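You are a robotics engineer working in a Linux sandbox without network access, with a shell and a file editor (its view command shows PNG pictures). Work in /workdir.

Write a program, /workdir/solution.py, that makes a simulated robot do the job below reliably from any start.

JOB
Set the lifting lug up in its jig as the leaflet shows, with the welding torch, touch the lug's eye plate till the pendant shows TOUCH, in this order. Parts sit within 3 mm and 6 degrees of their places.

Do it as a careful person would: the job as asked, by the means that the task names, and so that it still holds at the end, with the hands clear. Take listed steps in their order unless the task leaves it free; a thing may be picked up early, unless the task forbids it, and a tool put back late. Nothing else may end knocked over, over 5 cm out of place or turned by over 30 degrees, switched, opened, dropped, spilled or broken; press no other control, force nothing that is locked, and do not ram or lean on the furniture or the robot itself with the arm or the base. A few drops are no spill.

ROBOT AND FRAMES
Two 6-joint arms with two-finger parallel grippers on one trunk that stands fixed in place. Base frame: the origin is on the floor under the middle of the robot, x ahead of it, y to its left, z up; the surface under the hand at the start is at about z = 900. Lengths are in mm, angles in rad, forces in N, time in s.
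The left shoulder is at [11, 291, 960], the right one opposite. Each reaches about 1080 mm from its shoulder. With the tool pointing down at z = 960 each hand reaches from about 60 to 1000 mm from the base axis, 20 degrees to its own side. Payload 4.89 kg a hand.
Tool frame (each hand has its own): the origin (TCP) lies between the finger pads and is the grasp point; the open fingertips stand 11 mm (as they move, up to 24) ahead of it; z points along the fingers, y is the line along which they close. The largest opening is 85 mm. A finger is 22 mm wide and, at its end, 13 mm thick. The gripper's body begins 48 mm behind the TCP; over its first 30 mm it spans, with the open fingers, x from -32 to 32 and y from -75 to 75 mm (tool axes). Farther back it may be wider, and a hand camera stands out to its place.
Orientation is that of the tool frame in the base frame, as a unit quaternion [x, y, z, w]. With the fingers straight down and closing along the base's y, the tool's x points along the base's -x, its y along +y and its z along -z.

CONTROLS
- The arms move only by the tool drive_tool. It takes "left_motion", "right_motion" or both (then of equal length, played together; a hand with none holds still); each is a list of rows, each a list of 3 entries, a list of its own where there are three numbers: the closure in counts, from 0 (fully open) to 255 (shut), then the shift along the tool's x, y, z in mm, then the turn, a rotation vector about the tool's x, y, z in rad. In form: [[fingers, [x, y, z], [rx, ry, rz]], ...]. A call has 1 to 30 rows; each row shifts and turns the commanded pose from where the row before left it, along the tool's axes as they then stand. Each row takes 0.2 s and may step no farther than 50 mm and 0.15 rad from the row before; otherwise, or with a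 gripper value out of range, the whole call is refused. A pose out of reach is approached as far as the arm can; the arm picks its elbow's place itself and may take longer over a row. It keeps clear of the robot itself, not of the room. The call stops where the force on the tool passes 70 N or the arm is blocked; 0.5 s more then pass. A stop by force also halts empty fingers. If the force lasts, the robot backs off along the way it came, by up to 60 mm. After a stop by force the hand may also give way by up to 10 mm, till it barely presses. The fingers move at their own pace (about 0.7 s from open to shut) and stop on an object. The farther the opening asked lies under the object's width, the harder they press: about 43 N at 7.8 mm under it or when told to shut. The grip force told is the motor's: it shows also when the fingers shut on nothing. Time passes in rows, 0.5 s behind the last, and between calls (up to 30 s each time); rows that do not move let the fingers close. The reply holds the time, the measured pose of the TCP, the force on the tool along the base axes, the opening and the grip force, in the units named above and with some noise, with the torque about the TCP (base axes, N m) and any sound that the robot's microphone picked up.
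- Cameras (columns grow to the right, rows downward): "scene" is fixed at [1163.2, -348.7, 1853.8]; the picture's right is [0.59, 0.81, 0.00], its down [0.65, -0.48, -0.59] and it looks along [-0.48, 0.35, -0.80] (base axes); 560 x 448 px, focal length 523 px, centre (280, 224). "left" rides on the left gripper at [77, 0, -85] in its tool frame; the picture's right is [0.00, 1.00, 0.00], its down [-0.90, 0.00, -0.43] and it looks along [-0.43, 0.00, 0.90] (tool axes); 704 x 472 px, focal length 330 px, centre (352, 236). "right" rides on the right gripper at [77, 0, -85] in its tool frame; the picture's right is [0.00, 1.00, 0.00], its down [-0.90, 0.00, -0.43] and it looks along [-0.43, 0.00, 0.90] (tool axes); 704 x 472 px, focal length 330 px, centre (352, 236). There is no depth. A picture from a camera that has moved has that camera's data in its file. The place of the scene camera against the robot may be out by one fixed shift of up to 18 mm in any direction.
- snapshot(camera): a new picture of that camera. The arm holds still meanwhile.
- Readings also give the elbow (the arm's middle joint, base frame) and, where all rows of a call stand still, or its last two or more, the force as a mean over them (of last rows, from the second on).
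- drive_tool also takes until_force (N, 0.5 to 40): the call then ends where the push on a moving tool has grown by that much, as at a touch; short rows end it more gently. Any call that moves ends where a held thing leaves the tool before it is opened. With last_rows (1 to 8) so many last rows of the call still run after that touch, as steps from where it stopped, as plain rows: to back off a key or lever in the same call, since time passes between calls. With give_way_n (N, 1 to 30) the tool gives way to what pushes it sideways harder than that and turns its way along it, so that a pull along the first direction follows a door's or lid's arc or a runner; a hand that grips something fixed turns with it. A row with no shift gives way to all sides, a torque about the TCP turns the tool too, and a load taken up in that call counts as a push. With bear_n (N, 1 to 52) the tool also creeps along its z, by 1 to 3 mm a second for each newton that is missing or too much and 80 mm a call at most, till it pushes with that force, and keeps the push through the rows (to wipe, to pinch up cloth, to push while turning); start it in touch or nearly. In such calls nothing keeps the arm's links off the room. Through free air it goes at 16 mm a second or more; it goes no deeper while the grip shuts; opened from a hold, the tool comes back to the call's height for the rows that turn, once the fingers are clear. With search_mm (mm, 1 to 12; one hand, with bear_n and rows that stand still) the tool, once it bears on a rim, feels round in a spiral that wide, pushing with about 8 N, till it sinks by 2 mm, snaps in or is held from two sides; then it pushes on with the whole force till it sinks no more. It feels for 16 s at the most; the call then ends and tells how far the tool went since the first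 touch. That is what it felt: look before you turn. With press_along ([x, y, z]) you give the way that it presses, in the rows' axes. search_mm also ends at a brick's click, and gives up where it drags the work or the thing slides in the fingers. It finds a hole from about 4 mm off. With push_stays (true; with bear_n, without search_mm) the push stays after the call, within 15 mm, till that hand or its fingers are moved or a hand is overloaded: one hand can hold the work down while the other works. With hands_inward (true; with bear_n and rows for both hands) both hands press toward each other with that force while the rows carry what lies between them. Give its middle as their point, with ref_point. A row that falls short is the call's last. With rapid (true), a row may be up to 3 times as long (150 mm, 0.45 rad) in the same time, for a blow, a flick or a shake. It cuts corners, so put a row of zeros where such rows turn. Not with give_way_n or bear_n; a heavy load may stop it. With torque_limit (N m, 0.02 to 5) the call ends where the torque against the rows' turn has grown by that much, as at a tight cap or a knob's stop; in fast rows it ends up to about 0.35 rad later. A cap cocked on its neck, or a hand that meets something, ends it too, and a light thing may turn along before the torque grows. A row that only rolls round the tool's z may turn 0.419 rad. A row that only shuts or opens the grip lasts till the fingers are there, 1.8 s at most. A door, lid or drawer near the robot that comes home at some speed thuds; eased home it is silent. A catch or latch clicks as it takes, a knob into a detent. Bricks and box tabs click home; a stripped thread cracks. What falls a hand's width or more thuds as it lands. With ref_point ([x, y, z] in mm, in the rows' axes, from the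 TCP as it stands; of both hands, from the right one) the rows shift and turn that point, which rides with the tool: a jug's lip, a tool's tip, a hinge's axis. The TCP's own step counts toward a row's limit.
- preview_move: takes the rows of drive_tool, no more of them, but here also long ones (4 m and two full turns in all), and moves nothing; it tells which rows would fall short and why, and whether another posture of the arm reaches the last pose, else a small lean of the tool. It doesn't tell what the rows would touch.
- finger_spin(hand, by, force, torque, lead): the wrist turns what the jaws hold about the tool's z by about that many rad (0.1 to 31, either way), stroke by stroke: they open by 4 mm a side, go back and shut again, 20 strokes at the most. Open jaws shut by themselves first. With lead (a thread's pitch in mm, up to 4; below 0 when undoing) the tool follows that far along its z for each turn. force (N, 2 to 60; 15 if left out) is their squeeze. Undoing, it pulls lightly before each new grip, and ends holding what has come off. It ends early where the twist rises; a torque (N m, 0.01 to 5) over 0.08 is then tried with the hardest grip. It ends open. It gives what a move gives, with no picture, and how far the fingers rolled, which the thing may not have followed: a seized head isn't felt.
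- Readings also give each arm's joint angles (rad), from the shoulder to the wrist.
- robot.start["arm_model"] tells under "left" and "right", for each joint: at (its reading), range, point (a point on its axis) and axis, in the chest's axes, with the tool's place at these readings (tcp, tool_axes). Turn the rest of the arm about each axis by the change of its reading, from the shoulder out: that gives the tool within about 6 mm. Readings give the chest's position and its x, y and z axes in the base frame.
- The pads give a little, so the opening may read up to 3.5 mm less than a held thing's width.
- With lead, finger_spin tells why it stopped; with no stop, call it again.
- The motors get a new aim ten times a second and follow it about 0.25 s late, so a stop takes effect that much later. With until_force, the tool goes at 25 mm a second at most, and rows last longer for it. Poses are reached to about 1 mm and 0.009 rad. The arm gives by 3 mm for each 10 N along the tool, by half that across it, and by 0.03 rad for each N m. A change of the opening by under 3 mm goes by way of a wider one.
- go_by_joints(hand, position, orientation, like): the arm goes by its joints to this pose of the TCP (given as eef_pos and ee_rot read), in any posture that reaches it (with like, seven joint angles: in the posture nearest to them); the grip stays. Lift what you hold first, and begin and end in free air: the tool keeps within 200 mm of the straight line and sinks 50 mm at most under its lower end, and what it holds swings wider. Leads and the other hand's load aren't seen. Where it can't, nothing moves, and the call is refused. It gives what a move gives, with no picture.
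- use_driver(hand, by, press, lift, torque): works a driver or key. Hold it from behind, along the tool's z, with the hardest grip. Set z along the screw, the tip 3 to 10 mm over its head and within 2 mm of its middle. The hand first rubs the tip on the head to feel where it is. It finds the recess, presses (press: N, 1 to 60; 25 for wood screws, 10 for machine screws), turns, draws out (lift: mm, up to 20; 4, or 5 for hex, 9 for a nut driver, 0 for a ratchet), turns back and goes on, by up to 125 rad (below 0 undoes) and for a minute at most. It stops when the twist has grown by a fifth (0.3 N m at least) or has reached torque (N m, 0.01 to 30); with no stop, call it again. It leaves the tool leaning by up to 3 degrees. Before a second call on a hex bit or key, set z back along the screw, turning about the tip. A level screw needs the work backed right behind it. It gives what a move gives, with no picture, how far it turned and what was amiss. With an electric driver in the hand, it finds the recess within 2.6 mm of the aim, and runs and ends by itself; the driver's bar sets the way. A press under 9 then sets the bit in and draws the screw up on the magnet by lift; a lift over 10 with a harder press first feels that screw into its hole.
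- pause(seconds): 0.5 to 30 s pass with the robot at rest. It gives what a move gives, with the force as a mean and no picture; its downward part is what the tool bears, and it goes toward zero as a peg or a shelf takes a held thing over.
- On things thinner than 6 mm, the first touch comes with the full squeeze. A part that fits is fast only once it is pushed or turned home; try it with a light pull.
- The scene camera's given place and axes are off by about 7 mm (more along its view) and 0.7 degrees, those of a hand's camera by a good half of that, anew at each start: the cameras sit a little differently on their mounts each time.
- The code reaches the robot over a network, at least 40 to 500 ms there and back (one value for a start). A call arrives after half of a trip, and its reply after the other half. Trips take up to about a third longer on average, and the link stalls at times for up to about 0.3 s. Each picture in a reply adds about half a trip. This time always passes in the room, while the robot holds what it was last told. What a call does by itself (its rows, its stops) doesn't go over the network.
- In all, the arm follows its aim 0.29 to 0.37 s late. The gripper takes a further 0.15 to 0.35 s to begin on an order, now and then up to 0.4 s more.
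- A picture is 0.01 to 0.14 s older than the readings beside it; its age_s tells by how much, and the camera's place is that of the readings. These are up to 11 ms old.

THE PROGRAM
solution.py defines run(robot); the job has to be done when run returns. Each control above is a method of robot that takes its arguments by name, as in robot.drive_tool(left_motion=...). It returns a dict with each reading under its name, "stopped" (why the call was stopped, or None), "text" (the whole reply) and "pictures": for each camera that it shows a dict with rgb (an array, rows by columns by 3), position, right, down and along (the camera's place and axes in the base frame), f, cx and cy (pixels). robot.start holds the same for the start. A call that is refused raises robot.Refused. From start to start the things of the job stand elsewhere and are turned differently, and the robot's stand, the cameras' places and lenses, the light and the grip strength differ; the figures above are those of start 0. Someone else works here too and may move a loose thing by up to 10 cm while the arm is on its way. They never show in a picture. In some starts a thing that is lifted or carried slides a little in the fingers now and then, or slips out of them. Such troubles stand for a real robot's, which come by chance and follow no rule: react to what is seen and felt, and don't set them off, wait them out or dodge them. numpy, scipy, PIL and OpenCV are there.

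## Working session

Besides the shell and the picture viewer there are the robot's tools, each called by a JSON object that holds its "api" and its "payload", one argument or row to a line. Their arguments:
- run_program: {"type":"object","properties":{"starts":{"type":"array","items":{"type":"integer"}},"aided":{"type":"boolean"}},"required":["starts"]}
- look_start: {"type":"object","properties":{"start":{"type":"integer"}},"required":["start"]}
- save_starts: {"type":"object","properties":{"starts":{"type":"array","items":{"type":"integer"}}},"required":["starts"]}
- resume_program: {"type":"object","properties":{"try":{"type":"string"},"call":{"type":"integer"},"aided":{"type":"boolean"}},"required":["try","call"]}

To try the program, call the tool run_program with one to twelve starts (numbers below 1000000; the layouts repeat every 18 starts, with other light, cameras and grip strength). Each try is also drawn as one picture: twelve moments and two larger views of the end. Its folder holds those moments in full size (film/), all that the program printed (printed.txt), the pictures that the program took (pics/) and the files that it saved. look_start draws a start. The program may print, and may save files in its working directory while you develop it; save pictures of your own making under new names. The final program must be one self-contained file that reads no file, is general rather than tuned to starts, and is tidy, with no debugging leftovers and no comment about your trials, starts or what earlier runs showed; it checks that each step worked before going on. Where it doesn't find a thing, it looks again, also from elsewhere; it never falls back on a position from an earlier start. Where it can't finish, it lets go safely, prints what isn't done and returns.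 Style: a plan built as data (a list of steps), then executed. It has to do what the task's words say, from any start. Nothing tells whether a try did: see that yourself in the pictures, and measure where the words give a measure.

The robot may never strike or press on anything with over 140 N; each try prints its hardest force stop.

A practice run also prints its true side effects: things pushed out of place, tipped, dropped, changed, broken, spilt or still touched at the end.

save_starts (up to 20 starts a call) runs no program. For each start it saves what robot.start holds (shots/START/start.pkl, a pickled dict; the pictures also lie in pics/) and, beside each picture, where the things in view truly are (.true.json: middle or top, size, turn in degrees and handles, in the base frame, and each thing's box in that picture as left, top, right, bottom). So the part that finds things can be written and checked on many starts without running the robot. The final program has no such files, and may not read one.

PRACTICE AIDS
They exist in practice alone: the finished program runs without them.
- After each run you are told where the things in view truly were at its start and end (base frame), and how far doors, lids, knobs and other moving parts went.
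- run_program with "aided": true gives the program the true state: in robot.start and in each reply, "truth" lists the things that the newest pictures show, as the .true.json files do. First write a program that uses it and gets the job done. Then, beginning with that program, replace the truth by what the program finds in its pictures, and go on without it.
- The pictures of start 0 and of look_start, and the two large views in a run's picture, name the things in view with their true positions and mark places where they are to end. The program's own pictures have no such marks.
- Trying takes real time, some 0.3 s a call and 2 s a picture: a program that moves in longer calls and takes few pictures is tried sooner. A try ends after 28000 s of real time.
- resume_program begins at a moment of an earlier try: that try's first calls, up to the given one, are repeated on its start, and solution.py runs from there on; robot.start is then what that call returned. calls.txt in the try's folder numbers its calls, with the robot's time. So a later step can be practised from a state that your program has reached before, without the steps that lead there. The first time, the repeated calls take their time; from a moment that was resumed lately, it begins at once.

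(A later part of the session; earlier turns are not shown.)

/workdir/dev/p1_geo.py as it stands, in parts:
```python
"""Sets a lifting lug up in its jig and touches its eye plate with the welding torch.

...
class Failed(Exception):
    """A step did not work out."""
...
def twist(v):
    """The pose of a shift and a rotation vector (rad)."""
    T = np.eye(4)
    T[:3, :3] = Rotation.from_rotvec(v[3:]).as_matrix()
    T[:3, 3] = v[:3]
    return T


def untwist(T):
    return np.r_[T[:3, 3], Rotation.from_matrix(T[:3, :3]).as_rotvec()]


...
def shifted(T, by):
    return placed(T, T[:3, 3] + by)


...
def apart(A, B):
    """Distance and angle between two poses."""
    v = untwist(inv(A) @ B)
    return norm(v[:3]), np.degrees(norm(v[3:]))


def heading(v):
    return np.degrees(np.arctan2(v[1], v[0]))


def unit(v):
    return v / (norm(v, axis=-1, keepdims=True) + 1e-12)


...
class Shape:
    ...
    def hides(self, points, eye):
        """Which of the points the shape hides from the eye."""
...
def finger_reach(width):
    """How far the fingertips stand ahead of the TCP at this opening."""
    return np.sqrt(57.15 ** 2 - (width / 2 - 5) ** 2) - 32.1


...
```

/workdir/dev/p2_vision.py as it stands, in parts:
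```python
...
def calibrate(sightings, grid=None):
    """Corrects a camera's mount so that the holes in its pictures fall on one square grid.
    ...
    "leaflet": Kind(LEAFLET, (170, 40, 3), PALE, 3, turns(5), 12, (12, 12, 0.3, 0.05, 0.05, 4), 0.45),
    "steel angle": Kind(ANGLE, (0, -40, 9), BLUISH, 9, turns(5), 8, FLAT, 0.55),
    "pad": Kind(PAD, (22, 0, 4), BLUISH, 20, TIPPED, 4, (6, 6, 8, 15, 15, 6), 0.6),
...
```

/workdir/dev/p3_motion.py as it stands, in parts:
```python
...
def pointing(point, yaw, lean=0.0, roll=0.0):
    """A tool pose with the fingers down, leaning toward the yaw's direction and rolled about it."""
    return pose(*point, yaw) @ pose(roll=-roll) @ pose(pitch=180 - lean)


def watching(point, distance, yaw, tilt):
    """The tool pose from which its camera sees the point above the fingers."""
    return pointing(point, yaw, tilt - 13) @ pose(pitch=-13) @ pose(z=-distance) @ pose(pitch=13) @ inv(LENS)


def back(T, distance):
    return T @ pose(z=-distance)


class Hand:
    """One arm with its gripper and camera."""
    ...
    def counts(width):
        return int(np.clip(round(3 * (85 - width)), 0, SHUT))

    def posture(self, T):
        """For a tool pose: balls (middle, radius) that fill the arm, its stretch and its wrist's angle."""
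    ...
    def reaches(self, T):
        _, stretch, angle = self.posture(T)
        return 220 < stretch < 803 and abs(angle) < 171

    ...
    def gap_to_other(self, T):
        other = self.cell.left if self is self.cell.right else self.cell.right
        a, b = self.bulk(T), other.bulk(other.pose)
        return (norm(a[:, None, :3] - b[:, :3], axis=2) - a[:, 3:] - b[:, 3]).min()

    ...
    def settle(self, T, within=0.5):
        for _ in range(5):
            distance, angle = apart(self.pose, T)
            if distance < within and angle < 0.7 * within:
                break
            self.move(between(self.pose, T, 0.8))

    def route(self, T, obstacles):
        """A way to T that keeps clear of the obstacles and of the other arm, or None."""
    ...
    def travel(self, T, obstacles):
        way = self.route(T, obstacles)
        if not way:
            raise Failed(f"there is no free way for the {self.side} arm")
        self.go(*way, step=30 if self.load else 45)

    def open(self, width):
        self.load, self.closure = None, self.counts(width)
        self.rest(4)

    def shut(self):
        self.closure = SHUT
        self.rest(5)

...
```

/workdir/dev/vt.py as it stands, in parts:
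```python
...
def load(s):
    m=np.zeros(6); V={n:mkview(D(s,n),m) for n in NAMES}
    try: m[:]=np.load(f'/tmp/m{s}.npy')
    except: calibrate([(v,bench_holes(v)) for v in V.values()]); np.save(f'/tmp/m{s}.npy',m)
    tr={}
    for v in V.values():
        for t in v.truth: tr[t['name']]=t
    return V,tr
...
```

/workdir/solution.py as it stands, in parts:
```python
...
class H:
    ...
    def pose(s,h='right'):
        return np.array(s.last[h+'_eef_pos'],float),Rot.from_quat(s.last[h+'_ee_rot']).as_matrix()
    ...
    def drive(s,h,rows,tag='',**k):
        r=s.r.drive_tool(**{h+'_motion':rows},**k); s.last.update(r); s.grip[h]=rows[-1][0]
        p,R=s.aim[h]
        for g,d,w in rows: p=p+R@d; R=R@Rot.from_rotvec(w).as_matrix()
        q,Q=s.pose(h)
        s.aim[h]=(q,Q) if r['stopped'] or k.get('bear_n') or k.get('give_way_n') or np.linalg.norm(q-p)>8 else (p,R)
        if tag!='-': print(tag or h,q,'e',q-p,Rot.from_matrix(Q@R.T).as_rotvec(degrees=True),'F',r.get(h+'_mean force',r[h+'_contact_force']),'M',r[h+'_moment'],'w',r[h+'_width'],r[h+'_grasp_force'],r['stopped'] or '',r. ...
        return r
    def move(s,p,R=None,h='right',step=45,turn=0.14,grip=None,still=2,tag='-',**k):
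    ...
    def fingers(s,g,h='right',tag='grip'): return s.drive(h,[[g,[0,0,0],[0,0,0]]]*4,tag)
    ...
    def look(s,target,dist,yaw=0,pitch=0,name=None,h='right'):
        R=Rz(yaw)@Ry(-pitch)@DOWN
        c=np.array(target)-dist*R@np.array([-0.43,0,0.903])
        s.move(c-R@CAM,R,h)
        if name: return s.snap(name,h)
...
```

```bash
cd /workdir; cat > dev/p4_cell.py <<'E'


# ---------------------------------------------------------------- the parts and how they are held

# A grasp: the tool's pose in the part's frame, the part's width there, the opening, and a cost.
Grasp = namedtuple("Grasp", "pose width opening cost")
Load = namedtuple("Load", "shape pose width")
# A part: its grasps, its places on the board, its poses on the lug (whose frame is the pad's, with y toward
# the post), how far it may be off where it rests, and how deep it goes in.
Part = namedtuple("Part", "shape grasps rests seats slack depth")


def grasp(tips, yaw, width, opening, cost, lean=0.0, roll=0.0):
    """The grasp that has the closed fingertips at this point."""
    return Grasp(back(pointing(tips, yaw, lean, roll), finger_reach(width)), width, opening, cost)


PAD_GRASPS = [grasp((end * x, aside, 4 - depth), 90 - 90 * end * side, 56, 66,
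                    (37 - x) / 60 + (6.5 - depth) / 3 + abs(roll) / 8 + abs(aside) / 8 + (side < 0) * 0.8, roll=roll)
              for end, x, side, depth, roll, aside in itertools.product(
                  (1, -1), (37, 28, 15), (1, -1), (6.5, 5, 3.5), (0, 6, -6), (0, 2.5, -2.5))]
EYE_GRASPS = [grasp((0, 0, 44), yaw, 6, 25, 0) for yaw in (0, 180)]
GUSSET_GRASPS = [grasp((9.5, 0, 7), yaw, 5, 20, yaw / 360) for yaw in (0, 180)]
PIN_GRASPS = [grasp((x, 0, -depth), yaw, width, width + 14, cost + abs(lean) / 40 + yaw / 600, lean)
              for x, depth, width, cost in ((-13, 8, 28, 0), (-5, 7, 28, 0.3), (13, 5, 16, 0.6), (32.5, 5, 16, 0.9))
              for yaw in (0, 180) for lean in (0, 10, -10, 20, -20, 30, -30)]
GUSSET_RESTS = [pose(x, 48, 18, 90) for x in (-38, -98)]
UPRIGHT = (3, 0.5, 0.5, 2, 1, 1)
PARTS = {
    "pad": Part(PAD, PAD_GRASPS, [], [pose(), pose(yaw=180)], (0.5, 0.5, 1, 0.5, 0.5, 0.5), 12),
    "eye plate": Part(EYE, EYE_GRASPS, [pose(55, 48, 17.7)], [pose(z=4), pose(z=4, yaw=180)], UPRIGHT, 7.6),
    "inner gusset": Part(GUSSET, GUSSET_GRASPS, GUSSET_RESTS, [pose(0, 15, 4, 90)], UPRIGHT, 7.6),
    "outer gusset": Part(GUSSET, GUSSET_GRASPS, GUSSET_RESTS, [pose(0, -15, 4, -90)], UPRIGHT, 7.6),
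    "pin": Part(PIN, PIN_GRASPS, [pose(65, -52, 30, 90)], [pose(0, -3, 52, 90)], (5, 1, 1, 0, 2, 2), 78),
}
SHAPES = {name: thing.shape for name, thing in (KINDS | PARTS).items()}
FURNITURE = ("leaflet", "pendant", "steel angle")
LUG_ON_JIG = pose(0, -10, 20)
IN_FINGERS = np.array([1, 0, 1, 0, 1, 0])
# Overviews of the bench: the point looked at, the tool's yaw and the camera's tilt.
OUTLOOKS = [((500, -120), 0, 0), ((800, -50), 20, 20), ((500, 230), 90, 30), ((600, -330), -40, 10),
            ((640, 80), 45, 15), ((420, -150), -90, 15), ((880, 150), 40, 30)]


# ---------------------------------------------------------------- the work cell

class Cell:
    """The robot, and what it knows of the things on the bench."""

    def __init__(self, robot):
        self.robot, self.readings = robot, dict(robot.start)
        self.right, self.left = Hand(self, "right"), Hand(self, "left")
        self.grid = None
        self.poses, self.seated = {}, []

    def call(self, control, **arguments):
        reply = getattr(self.robot, control)(**arguments)
        self.readings.update(reply)
        return reply

    @property
    def level(self):
        return BENCH if self.grid is None else self.grid[2, 3]

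    @property
    def lug(self):
        return self.poses["pad"] if self.seated else self.poses["jig"] @ LUG_ON_JIG

    def things(self, *but):
        return [(SHAPES[n], T) for n, T in self.poses.items() if n not in but] + [(TABLE, pose(z=self.level))]

    def room(self, T, width, *but):
        """The right arm's room at this pose; it keeps a wider berth round the furniture."""
        furniture = [(SHAPES[n], self.poses[n]) for n in FURNITURE if n in self.poses]
        return min(self.right.gap(T, self.things(*but, *FURNITURE), width, enough=3),
                   self.right.gap(T, furniture, width, enough=9) - 6) if self.right.reaches(T) else -99

    def update(self, name, T):
        """Notes where a thing is; what stands on it goes along."""
        riders = {"jig": self.seated, "board": [n for n in PARTS if n not in self.seated and PARTS[n].rests]}
        if name in self.poses:
            for rider in riders.get(name, []):
                if rider in self.poses:
                    self.poses[rider] = T @ inv(self.poses[name]) @ self.poses[rider]
        self.poses[name] = T

    def overview(self, point, yaw, tilt):
        self.right.travel(watching((*point, self.level), 490, yaw, tilt), self.things())
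        return self.right.look()

    def inspect(self, shape, T, but=(), distance=215, count=2):
        """Close pictures of a thing from different sides."""
        hand, points = self.right, put(T, shape.skin[::len(shape.skin) // 60 + 1])
        options, views = [], []
        for yaw, tilt, farther in itertools.product(range(-180, 180, 30), (18, 35), (0, 70)):
            W = watching(put(T, shape.middle), distance + farther, yaw, tilt)
            if hand.reaches(W) and hand.gap_to_other(W) > 30 and hand.gap(W, self.things(), load=hand.load) > 20:
                eye = (W @ LENS)[:3, 3]
                hidden = np.any([s.hides(put(inv(P), points), put(inv(P), eye)) for s, P in self.things(*but)], 0)
                turn = abs(hand.posture(W)[2] - hand.posture(hand.pose)[2])
                options.append((hidden.mean() + tilt / 150 + farther / 300 + turn / 900, unit(eye - points.mean(0)), W))
        while options and len(views) < count:
            _, side, W = min(options, key=lambda o: o[0])
            if hand.route(W, self.things()):
                hand.travel(W, self.things())
                views.append(hand.look())
                options = [o for o in options if o[1] @ side < np.cos(np.radians(27))]
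            options = [o for o in options if o[2] is not W]
        if not views:
            raise Failed("there is no place to look from")
        return views

    def guesses(self, name):
        """Where a thing may be: where it was, then wherever the overviews show something like it."""
        kind, outlooks = KINDS[name], OUTLOOKS
        if name in self.poses:
            yield self.poses[name]
            outlooks = sorted(OUTLOOKS, key=lambda o: norm(self.poses[name][:2, 3] - o[0]))
        for outlook in outlooks:
            for T, score in find(kind, [self.overview(*outlook)], self.level)[:1]:
                if score > kind.good - 0.12:
                    yield T

    def locate(self, name):
        """Measures a thing from close by; gives the pictures."""
        kind = KINDS[name]
        for guess in self.guesses(name):
            self.update(name, guess)
            own = [name, *self.seated] if name == "jig" else [name]
            views = self.inspect(kind.shape, guess, own, 290 if name == "board" else 215)
            if len(self.right.sightings) < 12:
                self.grid = calibrate(self.right.sightings)
            T, score = fit(kind.shape, guess, views, kind.slack, self.things(name), (10, 8, 6, 4, 3, 2, 2, 1.5))
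            if score > kind.good:
                self.update(name, T)
                return views
        raise Failed(f"the {name} was not found")

    def still_there(self, name, views, others=()):
        """Whether these pictures show a thing where it was."""
        T, score = fit(SHAPES[name], self.poses[name], views, (2, 2, 0.3, 0.3, 0.3, 2), [*self.things(name), *others])
        distance, angle = apart(T, self.poses[name])
        return score > 0.45 and distance < 2 and angle < 2.5

    def check_lug(self, *new):
        """Measures the jig, and notes which parts sit in it as they should."""
        views = self.locate("jig")
        expected, self.seated = [*self.seated, *new], []
        for name in expected:
            part = PARTS[name]
            seat = self.lug @ part.seats[0]
            T, score = fit(part.shape, seat, views, part.slack, self.things(name), (4, 3, 2, 2, 1.5))
            if score > 0.5 and apart(T, seat)[0] < 2.5 and apart(T, seat)[1] < 5:
                self.seated.append(name)
                self.poses[name] = T
            else:
                self.poses.pop(name, None)

    def locate_part(self, name):
        part = PARTS[name]
        if not part.rests:
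            self.locate(name)
            return
        views = self.locate("board")
        for rest in part.rests:
            guess = self.poses["board"] @ rest
            T, score = fit(part.shape, guess, views, part.slack, self.things(*PARTS), (4, 3, 2, 2, 1.5))
            if score > 0.55:
                twins = [n for n in PARTS if n in self.poses and apart(self.poses[n], T)[0] < 8]
                for twin in twins:
                    del self.poses[twin]
                self.poses[name] = T
                return
        raise Failed(f"the {name} was not found")
E
cat > dev/p5_steps.py <<'E'


# ---------------------------------------------------------------- steps: setting up the lug

def survey(cell):
    """Calibrates the right camera and finds what stands on the bench."""
    for hand in (cell.left, cell.right):
        hand.go(shifted(hand.pose, UP * max(0, 1330 - hand.pose[2, 3])))
    cell.left.go(pointing((330, 560, 1350), 0))
    views, missing = [], list(KINDS)
    for outlook in OUTLOOKS:
        views.append(cell.overview(*outlook))
        if len(views) >= 3:
            cell.grid = calibrate(cell.right.sightings)
            for view, name in itertools.product(views if len(views) == 3 else views[-1:], missing):
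                others = [v for v in views if v is not view]
                for T, score in find(KINDS[name], [view, *others], cell.level)[:name not in cell.poses]:
                    if score > KINDS[name].good:
                        cell.poses[name] = T
            missing = [name for name in missing if name not in cell.poses]
            if not missing:
                break
    if set(missing) - {"steel angle"}:
        raise Failed("not found: " + ", ".join(missing))
    for name, nth in (("eye plate", 0), ("inner gusset", 0), ("outer gusset", 1), ("pin", 0)):
        cell.poses[name] = cell.poses["board"] @ PARTS[name].rests[nth]
    cell.check_lug()


def choose_grasp(cell, name):
    """The grasp, and the seat, that leave the most room both where the part lies and where it goes."""
    part, best = PARTS[name], (-4, None, None)
    for g in sorted(part.grasps, key=lambda g: g.cost):
        if 2 - g.cost <= best[0]:
            break
        T = cell.poses[name] @ g.pose
        room = min(cell.room(back(T, d), w, name) for d, w in ((0, g.opening), (0, g.width), (30, g.opening)))
        for seat in part.seats if room - g.cost > best[0] else []:
            S = cell.lug @ seat @ g.pose
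            merit = min(2, room, *(cell.room(shifted(S, UP * d), g.width + 8, name) for d in (0, 25))) - g.cost
            if merit > best[0]:
                best = merit, g, seat
    if best[1] is None:
        raise Failed(f"there is no room to take the {name}")
    return best[1:]


def pick(cell, name, g):
    """Takes a part that has been located, unless it was moved meanwhile."""
    hand, shape, T = cell.right, SHAPES[name], cell.poses[name] @ g.pose
    hand.closure = hand.counts(g.opening)
    hand.travel(back(T, 60), cell.things())
    if not cell.still_there(name, [hand.look()]):
        raise Failed(f"the {name} is no longer where it was")
    hand.settle(back(T, 32), 1.0)
    blocked = hand.move(back(T, 3), step=5, until_force=5)
    if not blocked:
        hand.settle(T)
        error = untwist(inv(hand.pose) @ T) * IN_FINGERS
        hand.shut()
    if blocked or abs(hand.width - g.width) > 2.5:
        hand.open(g.opening)
        hand.go(back(hand.pose, 60))
        raise Failed(f"the {name} was not caught")
    hand.load = Load(shape, twist(error) @ inv(g.pose), hand.width)
    del cell.poses[name]
    hand.go(shifted(hand.pose, 20 * UP), step=5)
    hand.go(shifted(hand.pose, 40 * UP), step=20)


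def check_hold(cell, view):
    """Measures how the part sits in the fingers."""
    hand = cell.right
    T, score = fit(hand.load.shape, hand.pose @ hand.load.pose, [view], (3, 0.5, 3, 0.5, 3, 0.5))
    if hand.load.shape is PAD and score > 0.6:
        hand.load = hand.load._replace(pose=inv(hand.pose) @ T)


def insert(cell, seat, depth):
    """Lowers the held part into its seat; tells whether it went home."""
    hand = cell.right
    S = seat @ inv(hand.load.pose)
    height = lambda: (hand.pose @ hand.load.pose)[2, 3] - seat[2, 3]
    hand.settle(shifted(S, UP * (depth + 16)), 0.8)
    if hand.move(shifted(S, UP * (depth + 3)), step=3, until_force=4):
        return False
    hand.settle(shifted(S, UP * (depth + 3)), 0.4)
    down = np.r_[-UP @ hand.pose[:3, :3], 0, 0, 0]
    hand.drive([down] * int(depth + 6), until_force=4)
    for radius in (3, 6):
        if height() > 2.5:
            hand.rest(bear_n=8, search_mm=radius, press_along=down[:3].tolist())
    return height() < 2.5


def set_part(cell, name):
    """Takes a part and stands it in its seat."""
    hand, part = cell.right, PARTS[name]
    cell.locate_part(name)
    g, seat = choose_grasp(cell, name)
    pick(cell, name, g)
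    for _ in range(4):
        hand.travel(shifted(cell.lug @ seat @ inv(hand.load.pose), UP * 75), cell.things())
        view = hand.look()
        check_hold(cell, view)
        if not cell.still_there("jig", [view], [(part.shape, hand.pose @ hand.load.pose)]):
            cell.check_lug()
        elif insert(cell, cell.lug @ seat, part.depth):
            break
        else:
            hand.go(shifted(hand.pose, UP * 60), step=10)
    else:
        raise Failed(f"the {name} would not go in")
    cell.poses[name] = cell.lug @ part.seats[0]
    hand.open(g.width + 10)
    hand.go(shifted(hand.pose, UP * 40), step=8)
    hand.go(shifted(hand.pose, UP * 40))
    hand.closure = 0
    cell.check_lug(name)
    if name not in cell.seated:
        raise Failed(f"the {name} does not sit in its place")


def set_pin(cell):
    hand, part = cell.right, PARTS["pin"]
    cell.locate_part("pin")
    g = PIN_GRASPS[0]
    pick(cell, "pin", g)
    seat = cell.lug @ part.seats[0]
    at = lambda gap: seat @ pose(-gap) @ inv(hand.load.pose)
    hand.travel(at(95), cell.things())
    view = hand.look()
    check_hold(cell, view)
    cell.still_there("jig", [view], [(part.shape, hand.pose @ hand.load.pose)])
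    hand.settle(at(83), 0.5)
    hand.move(at(-2), step=2, until_force=6)
    cell.poses["pin"] = seat
    hand.open(g.opening)
    hand.go(shifted(hand.pose, UP * 60), step=10)
    hand.closure = 0
    cell.check_lug("pin")
    if "pin" not in cell.seated:
        raise Failed("the pin does not sit in its place")
E
cat > dev/p7_plan.py <<'E'


# ---------------------------------------------------------------- the plan

Step = namedtuple("Step", "what action arguments tries")
PLAN = [
    Step("find the things on the bench", survey, (), 2),
    Step("set the pad on the dowels", set_part, ("pad",), 4),
    Step("stand the eye plate in the long slot", set_part, ("eye plate",), 4),
    Step("stand a gusset between the eye plate and the post", set_part, ("inner gusset",), 4),
    Step("stand a gusset on the other side", set_part, ("outer gusset",), 4),
    Step("push the pin through the eye plate and the post", set_pin, (), 4),
]


def run(robot):
    cell = Cell(robot)
    for number, step in enumerate(PLAN):
        for _ in range(step.tries):
            try:
                step.action(cell, *step.arguments)
                print("done:", step.what)
                break
            except (Failed, robot.Refused) as trouble:
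                print(f"trouble ({step.what}): {trouble}")
                if cell.right.load:
                    return
        else:
            print("not done:", "; ".join(s.what for s in PLAN[number:]))
            return
E
touch dev/p6_torch.py
cat > dev/dbg.py <<'E'


# ======== debug wrapper (dev only)
import pickle, time, builtins, traceback
np.set_printoptions(precision=1, suppress=True, linewidth=200)
_log = open('log.txt', 'w'); _C = {}
def LOG(*a):
    builtins.print(*a, file=_log, flush=True)
def print(*a):
    LOG('##', *a)
    if not str(a[0]).startswith('done'): builtins.print(*a)
_N = {id(v): k for k, v in globals().copy().items() if isinstance(v, Shape)}
def _d(T): v = untwist(T); return np.r_[v[:3], np.degrees(v[3:])]
def _w(T): return f"{T[:3,3]} y{heading(T[:3,0]):.1f} t{np.degrees(np.arccos(np.clip(abs(T[2,2]),0,1))):.1f}"
_fit, _find, _look, _call = fit, find, Hand.look, Cell.call
_quiet = [0]
def fit(shape, T, views, *a, **k):
    R, s = _fit(shape, T, views, *a, **k)
    if not _quiet[0]: LOG(f"  fit {_N.get(id(shape))} v{[v.n for v in views]} {s:.2f} d{_d(inv(T)@R)} -> {_w(R)}")
    return R, s
def find(kind, views, *a, **k):
    _quiet[0] += 1; t = time.time(); r = _find(kind, views, *a, **k); _quiet[0] -= 1
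    LOG(f"  find {_N.get(id(kind.shape))} v{[v.n for v in views]} {[round(float(s),2) for _,s in r]} {_w(r[0][0]) if r else ''} {time.time()-t:.1f}s"); return r
def _lookw(self):
    v = _look(self); c = self.cell; v.n = _C['pic'] = _C.get('pic', 0) + 1; r = _C['reply']
    tr = r.get('truth') or []
    pickle.dump(dict(picture=r['pictures'][self.side], side=self.side, mount=self.mount.copy(), truth=tr, hands=[(h.width, h.pose) for h in (c.right, c.left)],
                     poses=dict(c.poses), load=[h.load and (_N[id(h.load.shape)], h.load.pose) for h in (c.right, c.left)], level=c.level), open(f'v{v.n:03d}.pkl', 'wb'))
    for t in tr:
        if t['name'] in ('lug jig', 'slotted pad', 'eye plate', 'locating pin', 'parts board', 'welding torch', 'leaflet', 'control pendant'):
            s = (t['centre'], t['yaw'], t['tilt'])
            if _C.get(t['name'], s) != s: LOG('   TRUE', t['name'], *s)
            _C[t['name']] = s
    g = sorted((t['centre'], t['yaw'], t['tilt']) for t in tr if t['name'] == 'gusset')
    new = [x for x in g if x not in _C.setdefault('g', [])]; _C['g'] += new
    if new: LOG('   TRUE gusset', new)
    LOG(f" look {v.n} {self.side} call {_C['n']}"); return v
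Hand.look = _lookw
def _callw(self, control, **a):
    r = _call(self, control, **a); _C['n'] = _C.get('n', 0) + 1; _C['reply'] = r
    if control != 'snapshot':
        h = self.left if 'left_motion' in a else self.right
        o = {k: v for k, v in a.items() if 'motion' not in k and k != 'press_along'}
        if o or r['stopped'] or r.get('sound'):
            LOG(f" c{_C['n']} t{r.get('time')} {h.side[0]} {_w(h.pose)} F{h.force} w{h.width} {o} {(r['stopped'] or '')[:110]} {r.get('sound') or ''}")
    return r
Cell.call = _callw
def _wrap(owner, name, show):
    f = getattr(owner, name) if owner else globals()[name]
    def g(*a, **k):
        t = time.time(); r = f(*a, **k); s = show(r, *a)
        if s: LOG(f"  {name}: {s}" + (f" ({time.time()-t:.0f}s)" if time.time() - t > 8 else ''))
        return r
    setattr(owner, name, g) if owner else globals().__setitem__(name, g)
_wrap(Hand, 'settle', lambda r, h, T, *a: f"{_d(inv(T)@h.pose)}" if apart(T, h.pose)[0] > 1.0 else '')
_wrap(Hand, 'shut', lambda r, h: f"w{h.width} F{h.force}")
_wrap(None, 'choose_grasp', lambda r, c, n, *a: f"{n} {_d(r[0].pose@pose(pitch=180))} cost {r[0].cost:.2f}")
_wrap(None, 'insert', lambda r, c, s, *a: f"{r} {_d(inv(s)@c.right.pose@c.right.load.pose)}")
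_run = run
def run(robot):
    t = time.time()
    try: _run(robot)
    except Exception: LOG(traceback.format_exc()); builtins.print(traceback.format_exc()[-600:])
    builtins.print('calls', _C.get('n'), 'pics', _C.get('pic'), 'real', round(time.time() - t), 'cpu', round(time.process_time()))
E
cat > dev/build.sh <<'E'
#!/bin/bash
# build.sh [final]: joins the parts into solution.py, with the debug wrapper unless "final"
cd /workdir; cat dev/p[1-7]_*.py > solution.py
[ "$1" = final ] || cat dev/dbg.py $1 >> solution.py
python3 -m py_compile solution.py && rm -rf __pycache__
E
chmod +x dev/build.sh; dev/build.sh; cd /tmp && python3 -c "
import time; t=time.time(); exec(open('/workdir/solution.py').read()); print(time.time()-t)"
```

```text
2.4446301460266113
```

{"api": "run_program", "payload": {
  "starts": [3],
  "aided": true
}}

```text
start 3: the program ran to its end; ended at 16 s after 8 calls; force stops 0; side effects: none; picture: runs/021_start3/film.png
truly, at the start (base frame, mm): lug jig middle [535.0, 115.0, 946.0], turned -90.0 degrees; slotted pad middle [456.0, -146.0, 912.0], turned -179.0 degrees; eye plate middle [583.0, -205.0, 949.0], turned -90.0 degrees; gusset middle [583.0, -52.0, 929.0], turned 0.0 degrees; gusset middle [583.0, -112.0, 929.0], turned 0.0 degrees; locating pin middle [511.0, -215.0, 930.0], turned -90.0 degrees; welding torch middle [904.0, 188.0, 917.0], turned 118.0 degrees; parts board middle [535.0, -150.0, 915.0], turned -90.0 degrees; arc enable button middle [682.0, -224.0, 961.0], slid to -0.0 (shut 0.0, open 2.0); clear button middle [683.0, -259.0, 963.0], slid to -0.0 (shut 0.0, open 2.0)
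truly, at the end (base frame, mm): lug jig middle [535.0, 115.0, 946.0], turned -90.0 degrees; slotted pad middle [456.0, -146.0, 912.0], turned -179.0 degrees; eye plate middle [583.0, -205.0, 949.0], turned -90.0 degrees; gusset middle [583.0, -52.0, 929.0], turned 0.0 degrees; gusset middle [583.0, -112.0, 929.0], turned 0.0 degrees; locating pin middle [511.0, -215.0, 930.0], turned -90.0 degrees; welding torch middle [904.0, 188.0, 917.0], turned 118.0 degrees; arc enable button middle [682.0, -224.0, 961.0], slid to -0.0 (shut 0.0, open 2.0); voltage trim knob middle [722.0, -214.0, 971.0], turned to -0.0 degrees (shut -90.0, open 90.0); clear button middle [683.0, -259.0, 963.0], slid to -0.0 (shut 0.0, open 2.0); parts board middle [535.0, -150.0, 915.0], turned -90.0 degrees; gas test button middle [685.0, -294.0, 961.0], slid to -0.0 (shut 0.0, open 2.0); leaflet middle [535.0, 455.0, 1033.0], turned -90.0 degrees; pendant power switch middle [762.0, -214.0, 964.0], turned to 12.0 degrees (shut -12.0, open 12.0); wire jog button middle [686.0, -329.0, 961.0], slid to -0.0 (shut 0.0, open 2.0)
truly, parts that move: arc enable button slides from 0 (shut) to 2 (open) mm: -0 at the start, -0 to -0 on the way, -0 at the end; clear button slides from 0 (shut) to 2 (open) mm: -0 at the start, -0 to -0 on the way, -0 at the end; voltage trim knob turns from -90 (shut) to 90 (open) degrees: -0 at the start, -0 to -0 on the way, -0 at the end; gas test button slides from 0 (shut) to 2 (open) mm: -0 at the start, -0 to -0 on the way, -0 at the end; pendant power switch turns from -12 (shut) to 12 (open) degrees: 12 at the start, 12 to 12 on the way, 12 at the end; wire jog button slides from 0 (shut) to 2 (open) mm: -0 at the start, -0 to -0 on the way, -0 at the end;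 jog direction switch turns from -12 (shut) to 12 (open) degrees: -12 at the start, -12 to -12 on the way, -12 at the end
trouble (find the things on the bench): there is no free way for the right arm
trouble (find the things on the bench): there is no free way for the right arm
not done: find the things on the bench; set the pad on the dowels; stand the eye plate in the long slot; stand a gusset between the eye plate and the post; stand a gusset on the other side; push the pin through the eye plate and the post
calls 8 pics 1 real 24 cpu 4
```

```bash
cd /workdir; cat > dev/mock.py <<'E'
import sys,time,pickle,glob,json
exec(''.join(open(f).read() for f in sorted(glob.glob('/workdir/dev/p[1-7]_*.py'))))
np.set_printoptions(precision=1,suppress=True,linewidth=200)
OFF={0:(0,0),1:(150,100),2:(150,0),3:(100,100),4:(50,50),5:(150,50),6:(100,150),7:(50,0),8:(100,100),9:(100,100),12:(100,100),17:(100,100),10:(0,0),16:(0,0),11:(50,100),13:(0,150),14:(150,100),15:(0,100)}
def setpose(h,T,w=None):
    r=h.cell.readings; r[h.side+'_eef_pos']=T[:3,3]; r[h.side+'_ee_rot']=Rotation.from_matrix(T[:3,:3]).as_quat()
    if w is not None: r[h.side+'_width']=w
def mock(s):
    class R: start=pickle.load(open(f'/workdir/shots/{s}/start.pkl','rb'))
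    c=Cell(R); seen={}
    for f in glob.glob(f'/workdir/shots/{s}/pics/*.true.json'):
        for t in json.load(open(f))['things']: seen[t['name']]=t
    ox,oy=OFF[s]; P=lambda n:pose(*seen[n]['centre'][:2],900,seen[n]['yaw'])
    c.poses={'jig':P('lug jig'),'board':P('parts board') if 'parts board' in seen else pose(435+ox,-250+oy,900,-90),'leaflet':pose(435+ox,355+oy,900,-90),'pendant':pose(621+ox,-375+oy,900,-88),
      'steel angle':pose(632+ox,145+oy,900,-90),'torch':pose(850+ox,129+oy,917,73)}
    t=seen['slotted pad']; c.poses['pad']=pose(*t['centre'],t['yaw'])
    setpose(c.left,pointing((330,560,1350),0)); setpose(c.right,pointing((450,-150,1250),0))
    return c
E
python3 - <<'E'
exec(open('dev/mock.py').read())
c=mock(3)
for o in OUTLOOKS:
    W=watching((*o[0],900),490,*o[1:]); print(o,W[:3,3],c.right.posture(W)[1:],c.right.gap_to_other(W),c.right.gap(W,c.things(),enough=200))
for s in range(18):
    c=mock(s); print(s,round(min(c.right.gap(watching((*o[0],900),490,*o[1:]),c.things(),enough=200) for o in OUTLOOKS)),end='; ')
E
```

```text
((500, -120), 0, 0) [ 555.9 -120.  1289.9] (np.float64(780.9021297531017), np.float64(-15.855874961540366)) 327.8963026886014 124.92478536844527
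((800, -50), 20, 20) [ 724.1  -77.6 1285.5] (np.float64(820.7325454872124), np.float64(3.1626715171698603)) 348.27470338008254 91.8127408389008
((500, 230), 90, 30) [ 500.    83.5 1265.6] (np.float64(724.6893910989722), np.float64(56.85659087698701)) 295.87068693129044 132.37990798540196
((600, -330), -40, 10) [ 590.3 -321.9 1293.6] (np.float64(722.2156033618221), np.float64(-35.2554545777842)) 371.1883383282211 106.02709694089964
((640, 80), 45, 15) [ 606.8   46.8 1291. ] (np.float64(825.7353534219557), np.float64(15.426895998425426)) 277.71972532535875 110.86731058288865
((420, -150), -90, 15) [ 420.  -103.1 1291. ] (np.float64(681.3227699116106), np.float64(-116.08834338548114)) 309.7297705095949 191.22596108369697
((880, 150), 40, 30) [ 767.8   55.8 1265.6] (np.float64(845.3288074134321), np.float64(15.812786384648104)) 322.1766620821613 87.28102388843081
0 69; 1 87; 2 87; 3 87; 4 87; 5 87; 6 87; 7 75; 8 87; 9 87; 10 69; 11 87; 12 87; 13 87; 14 87; 15 87; 16 69; 17 87; 
```

```bash
cd /workdir; sed -i 's/((800, -50), 20, 20)/((800, -50), 20, 28)/; s/((640, 80), 45, 15)/((620, 60), 45, 24)/; s/((880, 150), 40, 30)/((860, 120), 40, 40)/' dev/p4_cell.py; python3 - <<'E'
exec(open('dev/mock.py').read())
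c=mock(3)
print([round(c.right.posture(watching((*o[0],900),490,*o[1:]))[1]) for o in OUTLOOKS])
E
dev/build.sh
```

```text
[781, 736, 725, 722, 715, 681, 706]
```

{"api": "run_program", "payload": {
  "starts": [3],
  "aided": true
}}

```text
start 3: the program ran to its end; ended at 495 s after 207 calls; force stops 0; side effects: none; picture: runs/022_start3/film.png
truly, at the start (base frame, mm): lug jig middle [535.0, 115.0, 946.0], turned -90.0 degrees; slotted pad middle [456.0, -146.0, 912.0], turned -179.0 degrees; eye plate middle [583.0, -205.0, 949.0], turned -90.0 degrees; gusset middle [583.0, -52.0, 929.0], turned 0.0 degrees; gusset middle [583.0, -112.0, 929.0], turned 0.0 degrees; locating pin middle [511.0, -215.0, 930.0], turned -90.0 degrees; welding torch middle [904.0, 188.0, 917.0], turned 118.0 degrees; parts board middle [535.0, -150.0, 915.0], turned -90.0 degrees; arc enable button middle [682.0, -224.0, 961.0], slid to -0.0 (shut 0.0, open 2.0); clear button middle [683.0, -259.0, 963.0], slid to -0.0 (shut 0.0, open 2.0)
truly, at the end (base frame, mm): lug jig middle [537.0, 117.0, 946.0], turned -92.0 degrees; slotted pad middle [527.0, 117.0, 920.0], turned 88.0 degrees; eye plate middle [526.0, 117.0, 955.0], turned -92.0 degrees; gusset middle [511.0, 118.0, 936.0], turned 178.0 degrees; gusset middle [542.0, 117.0, 936.0], turned -2.0 degrees; locating pin middle [524.0, 118.0, 972.0], turned -93.0 degrees; welding torch middle [904.0, 188.0, 917.0], turned 118.0 degrees; parts board middle [535.0, -150.0, 915.0], turned -90.0 degrees; arc enable button middle [682.0, -224.0, 961.0], slid to -0.0 (shut 0.0, open 2.0); clear button middle [683.0, -259.0, 963.0], slid to -0.0 (shut 0.0, open 2.0); voltage trim knob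 middle [722.0, -214.0, 971.0], turned to -0.0 degrees (shut -90.0, open 90.0); gas test button middle [685.0, -294.0, 961.0], slid to -0.0 (shut 0.0, open 2.0); pendant power switch middle [762.0, -214.0, 964.0], turned to 12.0 degrees (shut -12.0, open 12.0); wire jog button middle [686.0, -329.0, 961.0], slid to -0.0 (shut 0.0, open 2.0); control pendant middle [731.0, -275.0, 933.0], turned -88.0 degrees; jog direction switch middle [727.0, -331.0, 964.0], turned to -12.0 degrees (shut -12.0, open 12.0)
truly, parts that move: arc enable button slides from 0 (shut) to 2 (open) mm: -0 at the start, -0 to -0 on the way, -0 at the end; clear button slides from 0 (shut) to 2 (open) mm: -0 at the start, -0 to -0 on the way, -0 at the end; voltage trim knob turns from -90 (shut) to 90 (open) degrees: -0 at the start, -0 to -0 on the way, -0 at the end; gas test button slides from 0 (shut) to 2 (open) mm: -0 at the start, -0 to -0 on the way, -0 at the end; pendant power switch turns from -12 (shut) to 12 (open) degrees: 12 at the start, 12 to 12 on the way, 12 at the end; wire jog button slides from 0 (shut) to 2 (open) mm: -0 at the start, -0 to -0 on the way, -0 at the end; jog direction switch turns from -12 (shut) to 12 (open) degrees: -12 at the start, -12 to -12 on the way, -12 at the end; emergency stop button slides from 0 (shut) to 5 (open) mm: 0 at the start, 0 to 0 on the way, 0 at the end
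trouble (push the pin through the eye plate and the post): the pin does not sit in its place
trouble (push the pin through the eye plate and the post): the pin was not found
trouble (push the pin through the eye plate and the post): the pin was not found
trouble (push the pin through the eye plate and the post): the pin was not found
not done: push the pin through the eye plate and the post
calls 207 pics 41 real 755 cpu 161
```

```bash
cd /workdir; cut -c1-210 runs/022_start3/log.txt | grep -v "^ look" | sed 's/the push on the tool had grown by//'
```

```text
   TRUE gusset [([583.0, -112.0, 929.0], 0.0, 0), ([583.0, -52.0, 929.0], 0.0, 0)]
  find JIG v[1, 2, 3] [0.88, 0.88, 0.88, 0.39, 0.33] [534.8 115.4 899.8] y-90.0 t0.0 2.0s
  find BOARD v[1, 2, 3] [0.76, 0.59, 0.34, 0.24, 0.23] [ 534.6 -149.7  899.8] y-90.0 t0.0 9.8s
  find PENDANT v[1, 2, 3] [0.79, 0.72, 0.52, 0.44, 0.39] [ 721.1 -273.8  899.8] y-88.1 t0.0 1.2s
  find TORCH v[1, 2, 3] [0.74, 0.55, 0.49, 0.4, 0.39] [950.6 229.4 916.9] y72.9 t0.5 2.1s
  find LEAFLET v[1, 2, 3] [0.63, 0.63, 0.27, 0.27, 0.27] [537.8 455.6 899.9] y-90.4 t0.0 17.5s
  find ANGLE v[1, 2, 3] [0.76, 0.76, 0.54, 0.38, 0.35] [731.5 244.3 899.9] y-90.0 t0.0 8.3s
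  find PAD v[1, 2, 3] [0.87, 0.87, 0.86, 0.85, 0.85] [ 456.1 -145.6  913.4] y1.0 t0.5 10.1s
  find JIG v[2, 1, 3] [0.88, 0.88, 0.56, 0.39, 0.31] [534.8 115.4 899.8] y-90.0 t0.0 2.0s
  find BOARD v[2, 1, 3] [0.29, 0.28, 0.26, 0.22, 0.2] [600.5 245.2 899.9] y175.4 t0.0 6.8s
  find PENDANT v[2, 1, 3] [0.79, 0.72, 0.39, 0.39, 0.39] [ 721.1 -273.8  899.8] y-88.1 t0.0 1.3s
  find TORCH v[2, 1, 3] [0.74, 0.55, 0.5, 0.45, 0.4] [950.7 229.6 916.9] y73.0 t0.5 2.2s
  find LEAFLET v[2, 1, 3] [0.63, 0.63, 0.27, 0.26, 0.24] [537.8 455.6 899.9] y-90.4 t0.0 13.3s
  find ANGLE v[2, 1, 3] [0.76, 0.46, 0.44, 0.39, 0.33] [731.5 244.4 899.9] y-90.0 t0.0 3.3s
  find PAD v[2, 1, 3] [0.56, 0.52, 0.5, 0.5, 0.48] [ 716.8 -231.8  934. ] y-175.3 t5.4 4.2s
  find JIG v[3, 1, 2] [0.88, 0.88, 0.56, 0.39, 0.33] [534.8 115.4 899.8] y-90.0 t0.0 1.6s
  find BOARD v[3, 1, 2] [0.32, 0.25, 0.25, 0.23, 0.2] [872.8 110.1 899.9] y-154.0 t0.0 4.9s
  find PENDANT v[3, 1, 2] []  0.1s
  find TORCH v[3, 1, 2] [0.6, 0.55, 0.52, 0.47, 0.46] [951.2 233.9 916.9] y74.1 t4.4 2.2s
  find LEAFLET v[3, 1, 2] [0.63, 0.63, 0.32, 0.31, 0.28] [537.8 455.6 899.9] y-90.4 t0.0 12.2s
  find ANGLE v[3, 1, 2] [0.76, 0.62, 0.39, 0.26, 0.25] [731.5 244.4 899.9] y-90.0 t0.0 5.7s
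  find PAD v[3, 1, 2] [0.62, 0.53, 0.49, 0.49, 0.46] [121.9 389.8 919.8] y-113.3 t37.3 9.2s
  fit JIG v[4, 5] 0.89 d[ 0.4  0.5 -0.  -0.   0.   0.1] -> [535.4 115.  899.8] y-89.9 t0.0
## done: find the things on the bench
  fit PAD v[6, 7] 0.82 d[ 0.2 -0.5 -1.3 -0.   0.2  0.1] -> [ 456.3 -146.   912.1] y1.1 t0.3
  choose_grasp: pad [-37.   -2.5  17.7   0.   -0.  180. ] cost 0.31
  fit PAD v[8] 0.88 d[-0.   0.1  0.3  0.   0.1 -0.1] -> [ 456.3 -146.   912.4] y1.0 t0.2
 c23 t82.2 r [ 419.1 -149.5  932.8] y1.1 t0.2 F[-0.4  0.1  0.3] w66.0 {'until_force': 5}  
  shut: w56.1 F[-0.4  0.1 -0.4]
   TRUE slotted pad [522.0, 113.0, 997.0] 90.0 0
  fit PAD v[9] 0.91 d[ 0.1 -2.5  0.5 -0.2  0.  -0.3] -> [522.3 113.2 998.1] y-90.2 t0.2
  fit JIG v[9] 0.86 d[ 0.  -0.1  0.2 -0.1  0.1 -0. ] -> [535.3 115.  900. ] y-90.0 t0.2
 c38 t109.5 r [526.1 153.1 951.3] y-89.8 t0.3 F[-0.4 -0.7 -3. ] w56.1 {'until_force': 4}  
 c44 t120.0 r [525.4 151.9 943.3] y-89.8 t0.2 F[-0.9  0.1 -3.8] w56.1 {'until_force': 4} stopped in row 11 (right hand): the force on the tool changed by as much as was asked; the commanded pose now  
 c45 t138.1 r [527.6 155.9 936.2] y-91.3 t0.7 F[-3.8 -7.   4.6] w56.1 {'bear_n': 8, 'search_mm': 3}  
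  insert: True [-3.1  1.4  0.5 -0.1 -0.9 -1.7] (59s)
   TRUE lug jig [537.0, 117.0, 946.0] -92.0 0
   TRUE slotted pad [527.0, 118.0, 920.0] 88.0 0
  fit JIG v[10, 11] 0.89 d[-2.1  1.5 -0.1 -0.   0.  -1.8] -> [536.9 117.1 899.7] y-91.7 t0.0
  fit PAD v[10, 11] 0.89 d[-0.3  0.   0.9  0.2 -0.   0.1] -> [526.9 117.7 920.6] y-91.7 t0.1
## done: set the pad on the dowels
  fit BOARD v[12, 13] 0.81 d[0.5 0.6 0.  0.  0.  0. ] -> [ 535.2 -150.2  899.8] y-90.0 t0.0
  fit EYE v[12, 13] 0.81 d[-0.1  0.1  0.  -0.1  0.1  0.1] -> [ 583.3 -205.1  917.5] y-89.9 t0.1
  choose_grasp: eye plate [-0.  0. 69.  0. -0.  0.] cost 0.00
  fit EYE v[14] 0.78 d[ 0.   0.   0.  -0.   0.   0.1] -> [ 583.3 -205.2  917.5] y-89.8 t0.1
 c62 t179.0 r [ 584.7 -203.3  989.9] y90.2 t0.3 F[ 0.4 -0.4  0.2] w24.6 {'until_force': 5}  
  settle: [-0.1 -0.9 -0.9 -0.2 -0.1 -0. ]
  shut: w6.5 F[ 1.4 -0.7 -0.8]
   TRUE eye plate [529.0, 118.0, 1033.0] -92.0 0
  fit EYE v[15] 0.78 d[ 0.1  0.5  1.  -0.2 -0.1 -0.1] -> [ 529.1  118.6 1002.1] y-92.0 t0.3
  fit JIG v[15] 0.90 d[-0.   0.   0.1 -0.1  0.  -0. ] -> [536.9 117.2 899.8] y-91.7 t0.1
  settle: [ 0.3  1.   0.3  0.5 -0.  -0. ] (12s)
 c78 t207.8 r [ 527.   117.3 1005.1] y88.4 t0.4 F[-0.4 -0.8 -1.3] w6.5 {'until_force': 4}  
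  settle: [ 1.3  0.6  0.2 -0.2 -0.1 -0. ] (10s)
 c84 t217.5 r [ 527.2  118.7 1001.3] y88.4 t0.4 F[ 0.6 -0.7  0.4] w6.5 {'until_force': 4} stopped in row 8 (right hand): the force on the tool changed by as much as was asked; the commanded pose now l 
 c85 t223.1 r [525.5 116.7 993.8] y88.4 t0.6 F[-0.2  0.3  0.4] w6.5 {'bear_n': 8, 'search_mm': 3} stopped in row 3 (right hand): it sank and bears again, or is held from two sides; the commanded pose is now t 
  insert: True [ 0.9 -0.6 -0.7  0.5  0.1  0. ] (41s)
   TRUE slotted pad [526.0, 117.0, 920.0] 88.0 0
   TRUE eye plate [526.0, 117.0, 955.0] -92.0 0
  fit JIG v[16, 17] 0.90 d[ 0.   0.1  0.  -0.  -0.  -0. ] -> [536.9 117.1 899.7] y-91.7 t0.0
  fit PAD v[16, 17] 0.84 d[ 0.1 -0.5  0.8  0.  -0.1 -0. ] -> [526.5 117.3 920.5] y-91.8 t0.1
  fit EYE v[16, 17] 0.76 d[ 0.1 -0.1 -0.4 -0.2  0.2  0.1] -> [526.4 117.2 924.1] y-91.7 t0.2
## done: stand the eye plate in the long slot
  fit BOARD v[18, 19] 0.80 d[-0.3  0.  -0.   0.  -0.  -0.1] -> [ 535.2 -150.   899.8] y-90.0 t0.0
  fit GUSSET v[18, 19] 0.78 d[ 0.3  0.1 -0.   0.4  0.1  0. ] -> [ 583.5 -111.9  917.7] y-0.0 t0.4
  choose_grasp: inner gusset [ 9.5  0.  32.   0.  -0.   0. ] cost 0.00
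  fit GUSSET v[20] 0.77 d[ 0.1  0.1 -0.  -0.   0.  -0. ] -> [ 583.6 -111.7  917.7] y-0.1 t0.4
 c102 t264.5 r [ 593.3 -111.   951.5] y179.7 t0.4 F[-0.8  0.3  0.9] w19.8 {'until_force': 5}  
  shut: w4.7 F[-0.7 -0.5 -0.7]
   TRUE locating pin [511.0, -214.0, 930.0] -90.0 90
   TRUE gusset [([540.0, 116.0, 1009.0], -2.0, 1)]
  fit GUSSET v[21] 0.81 d[ 0.1  0.1 -0.4 -0.1  1.  -0. ] -> [541.  116.4 997.3] y-1.9 t0.6
  fit JIG v[21] 0.89 d[-0.1 -0.  -0.2  0.1 -0.1 -0. ] -> [536.9 117.2 899.5] y-91.8 t0.1
 c117 t290.9 r [551.  116.6 966.7] y178.2 t0.5 F[-0.3 -0.5  0.3] w4.7 {'until_force': 4}  
 c123 t302.3 r [551.9 116.5 956.6] y178.1 t0.1 F[-0.6  0.5 -0.2] w4.7 {'until_force': 4} stopped in row 13 (right hand): the force on the tool changed by as much as was asked; the commanded pose now  
  insert: True [ 0.3 -0.  -0.4  0.1 -0.  -0.2] (30s)
   TRUE gusset [([541.0, 117.0, 936.0], -2.0, 0)]
  fit JIG v[22, 23] 0.88 d[-0.1 -0.1  0.1  0.   0.   0. ] -> [536.9 117.2 899.7] y-91.7 t0.0
  fit PAD v[22, 23] 0.82 d[ 0.1 -0.4  1.1 -0.  -0.1 -0.1] -> [526.5 117.5 920.8] y-91.8 t0.1
  fit EYE v[22, 23] 0.77 d[ 0.1 -0.2 -0.4 -0.   0.2  0.2] -> [526.4 117.4 924.4] y-91.6 t0.1
  fit GUSSET v[22, 23] 0.80 d[-0.1  0.  -0.   0.1  0.1  0.1] -> [541.4 117.  924.8] y-1.7 t0.2
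## done: stand a gusset between the eye plate and the post
  fit BOARD v[24, 25] 0.79 d[ 0.1  0.2  0.3 -0.  -0.  -0. ] -> [ 535.4 -150.   900. ] y-90.1 t0.0
  fit GUSSET v[24, 25] 0.47 d[ 0.9 -0.1  0.   1.5  0.1  0.1] -> [ 584.4 -112.2  918.1] y0.0 t1.5
  fit GUSSET v[24, 25] 0.73 d[-0.2 -0.3  0.  -0.6  0.1 -0.1] -> [583.4 -52.4 918.1] y-0.2 t0.7
  choose_grasp: outer gusset [ 9.5  0.  32.   0.  -0.   0. ] cost 0.00
  fit GUSSET v[26] 0.72 d[ 0.2  0.3  0.  -0.   0.   0.1] -> [583.6 -52.1 918.1] y-0.1 t0.7
 c140 t340.5 r [593.3 -53.1 953.6] y-179.7 t0.5 F[0.3 0.  0. ] w20.0 {'until_force': 5}  
  shut: w4.6 F[ 0.7  0.1 -0.4]
   TRUE gusset [([512.0, 119.0, 1011.0], 178.0, 0)]
  fit GUSSET v[27] 0.71 d[-0.7  0.  -0.4 -0.   1.  -0. ] -> [512.5 119.2 999.1] y178.3 t1.1
  fit JIG v[27] 0.94 d[ 0.2 -0.1 -0.1 -0.1 -0.  -0.1] -> [536.8 117.1 899.7] y-91.8 t0.2
 c150 t362.8 r [502.3 118.3 966.5] y-1.8 t0.0 F[-0.5  0.7  0. ] w4.6 {'until_force': 4}  
 c156 t372.6 r [502.3 118.3 962.4] y-1.8 t0.5 F[-1.   1.  -0.2] w4.6 {'until_force': 4} stopped in row 8 (right hand): the force on the tool changed by as much as was asked; the commanded pose now l 
 c157 t377.1 r [500.8 118.2 956.2] y-1.8 t0.5 F[-1.1 -0.5  1.7] w4.6 {'bear_n': 8, 'search_mm': 3} stopped in row 3 (right hand): it sank and bears again, or is held from two sides; the commanded pose is now t 
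  insert: True [ 1.4  0.1 -0.2 -0.   0.3 -0.1] (38s)
   TRUE slotted pad [527.0, 117.0, 920.0] 88.0 0
   TRUE eye plate [527.0, 117.0, 955.0] -92.0 0
   TRUE gusset [([512.0, 118.0, 936.0], 178.0, 0), ([542.0, 117.0, 936.0], -2.0, 0)]
  fit JIG v[28, 29] 0.91 d[ 0.1 -0.3 -0.  -0.   0.  -0.1] -> [536.6 117.1 899.7] y-91.7 t0.0
  fit PAD v[28, 29] 0.91 d[ 0.2  0.2  0.8 -0.   0.2 -0.1] -> [526.9 117.2 920.5] y-91.8 t0.2
  fit EYE v[28, 29] 0.80 d[ 0.1  0.  -0.3  0.2 -0.2  0.1] -> [526.9 117.1 924.2] y-91.7 t0.1
  fit GUSSET v[28, 29] 0.81 d[ 0.3  0.  -0.  -0.5  0.2  0.1] -> [542.1 116.7 924.5] y-1.7 t0.4
  fit GUSSET v[28, 29] 0.76 d[ 0.2  0.1 -0.   0.7  0.2  0. ] -> [511.7 117.6 924.5] y178.2 t0.6
## done: stand a gusset on the other side
  fit BOARD v[30, 31] 0.83 d[-0.1 -0.3  0.1 -0.  -0.   0. ] -> [ 535.2 -149.9  900.1] y-90.1 t0.0
  fit PIN v[30, 31] 0.80 d[ 0.3  0.3 -0.6 -0.  -1.4  0.2] -> [ 483.4 -214.5  929.5] y0.1 t1.4
  fit PIN v[32] 0.68 d[ 0.   0.1 -0.   0.   0.  -0.1] -> [ 483.4 -214.4  929.5] y0.1 t1.3
 c173 t416.5 r [ 468.5 -214.7  949.7] y-179.7 t1.3 F[-1.  -0.1 -0.4] w42.0 {'until_force': 5}  
  shut: w27.6 F[-0.8 -0.4  1. ]
   TRUE locating pin [455.0, 119.0, 974.0] -91.0 89
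  fit PIN v[33] 0.70 d[ 2.6  0.1 -1.7  0.  -3.2  0.3] -> [430.1 119.2 972.9] y-1.5 t3.2
  fit JIG v[33] 0.74 d[-0.2  1.2 -0.   0.  -0.   0.3] -> [537.8 117.3 899.7] y-91.5 t0.0
 c189 t451.4 r [486.  119.  988.4] y178.1 t0.5 F[ 1.   0.3 -1.1] w27.6 {'until_force': 6} stopped in row 30 (right hand): the force on the tool changed by as much as was asked; the commanded pose now  
   TRUE eye plate [526.0, 117.0, 955.0] -92.0 2
   TRUE locating pin [524.0, 118.0, 972.0] -93.0 93
   TRUE gusset [([511.0, 118.0, 936.0], 178.0, 1)]
  fit JIG v[34, 35] 0.91 d[ 0.   0.5 -0.1 -0.   0.   0. ] -> [537.1 117.1 899.6] y-91.7 t0.0
  fit PAD v[34, 35] 0.79 d[ 0.1  0.1  1.  -0.  -0.1 -0.1] -> [527.2 117.3 920.5] y-91.8 t0.1
  fit EYE v[34, 35] 0.78 d[-0.2 -0.  -0.4  2.   0.1  0. ] -> [527.2 117.5 924.1] y-91.8 t1.9
  fit GUSSET v[34, 35] 0.61 d[ 0.3  0.  -0.   0.1  0.   0. ] -> [542.4 116.8 924.5] y-1.8 t0.1
  fit GUSSET v[34, 35] 0.26 d[-0.3  0.  -0.   0.  -0.   0. ] -> [512.5 117.7 924.5] y178.2 t0.2
  fit PIN v[34, 35] 0.45 d[-1.3  0.4  0.3 -0.  -0.3  0. ] -> [523.  117.9 972.8] y-1.8 t0.3
## trouble (push the pin through the eye plate and the post): the pin does not sit in its place
  fit BOARD v[36, 37] 0.83 d[ 0.2  0.1 -0.1  0.   0.   0.1] -> [ 535.2 -150.2  900. ] y-90.0 t0.0
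  fit PIN v[36, 37] 0.15 d[-1.7 -0.2  0.1 -0.   0.1 -0.1] -> [ 481.6 -215.4  930. ] y-0.1 t0.1
## trouble (push the pin through the eye plate and the post): the pin was not found
  fit BOARD v[38, 39] 0.83 d[ 0.   0.   0.1  0.   0.  -0. ] -> [ 535.2 -150.2  900. ] y-90.0 t0.0
  fit PIN v[38, 39] 0.15 d[-2.  -0.1  0.   0.   0.1 -0.4] -> [ 481.3 -215.3  930. ] y-0.4 t0.1
## trouble (push the pin through the eye plate and the post): the pin was not found
  fit BOARD v[40, 41] 0.84 d[ 0.  -0.1 -0.   0.   0.   0. ] -> [ 535.1 -150.2  900. ] y-90.0 t0.0
  fit PIN v[40, 41] 0.14 d[-2.1 -0.2  0.  -0.   0.1 -0.2] -> [ 481.1 -215.4  930. ] y-0.2 t0.1
## trouble (push the pin through the eye plate and the post): the pin was not found
## not done: push the pin through the eye plate and the post
```

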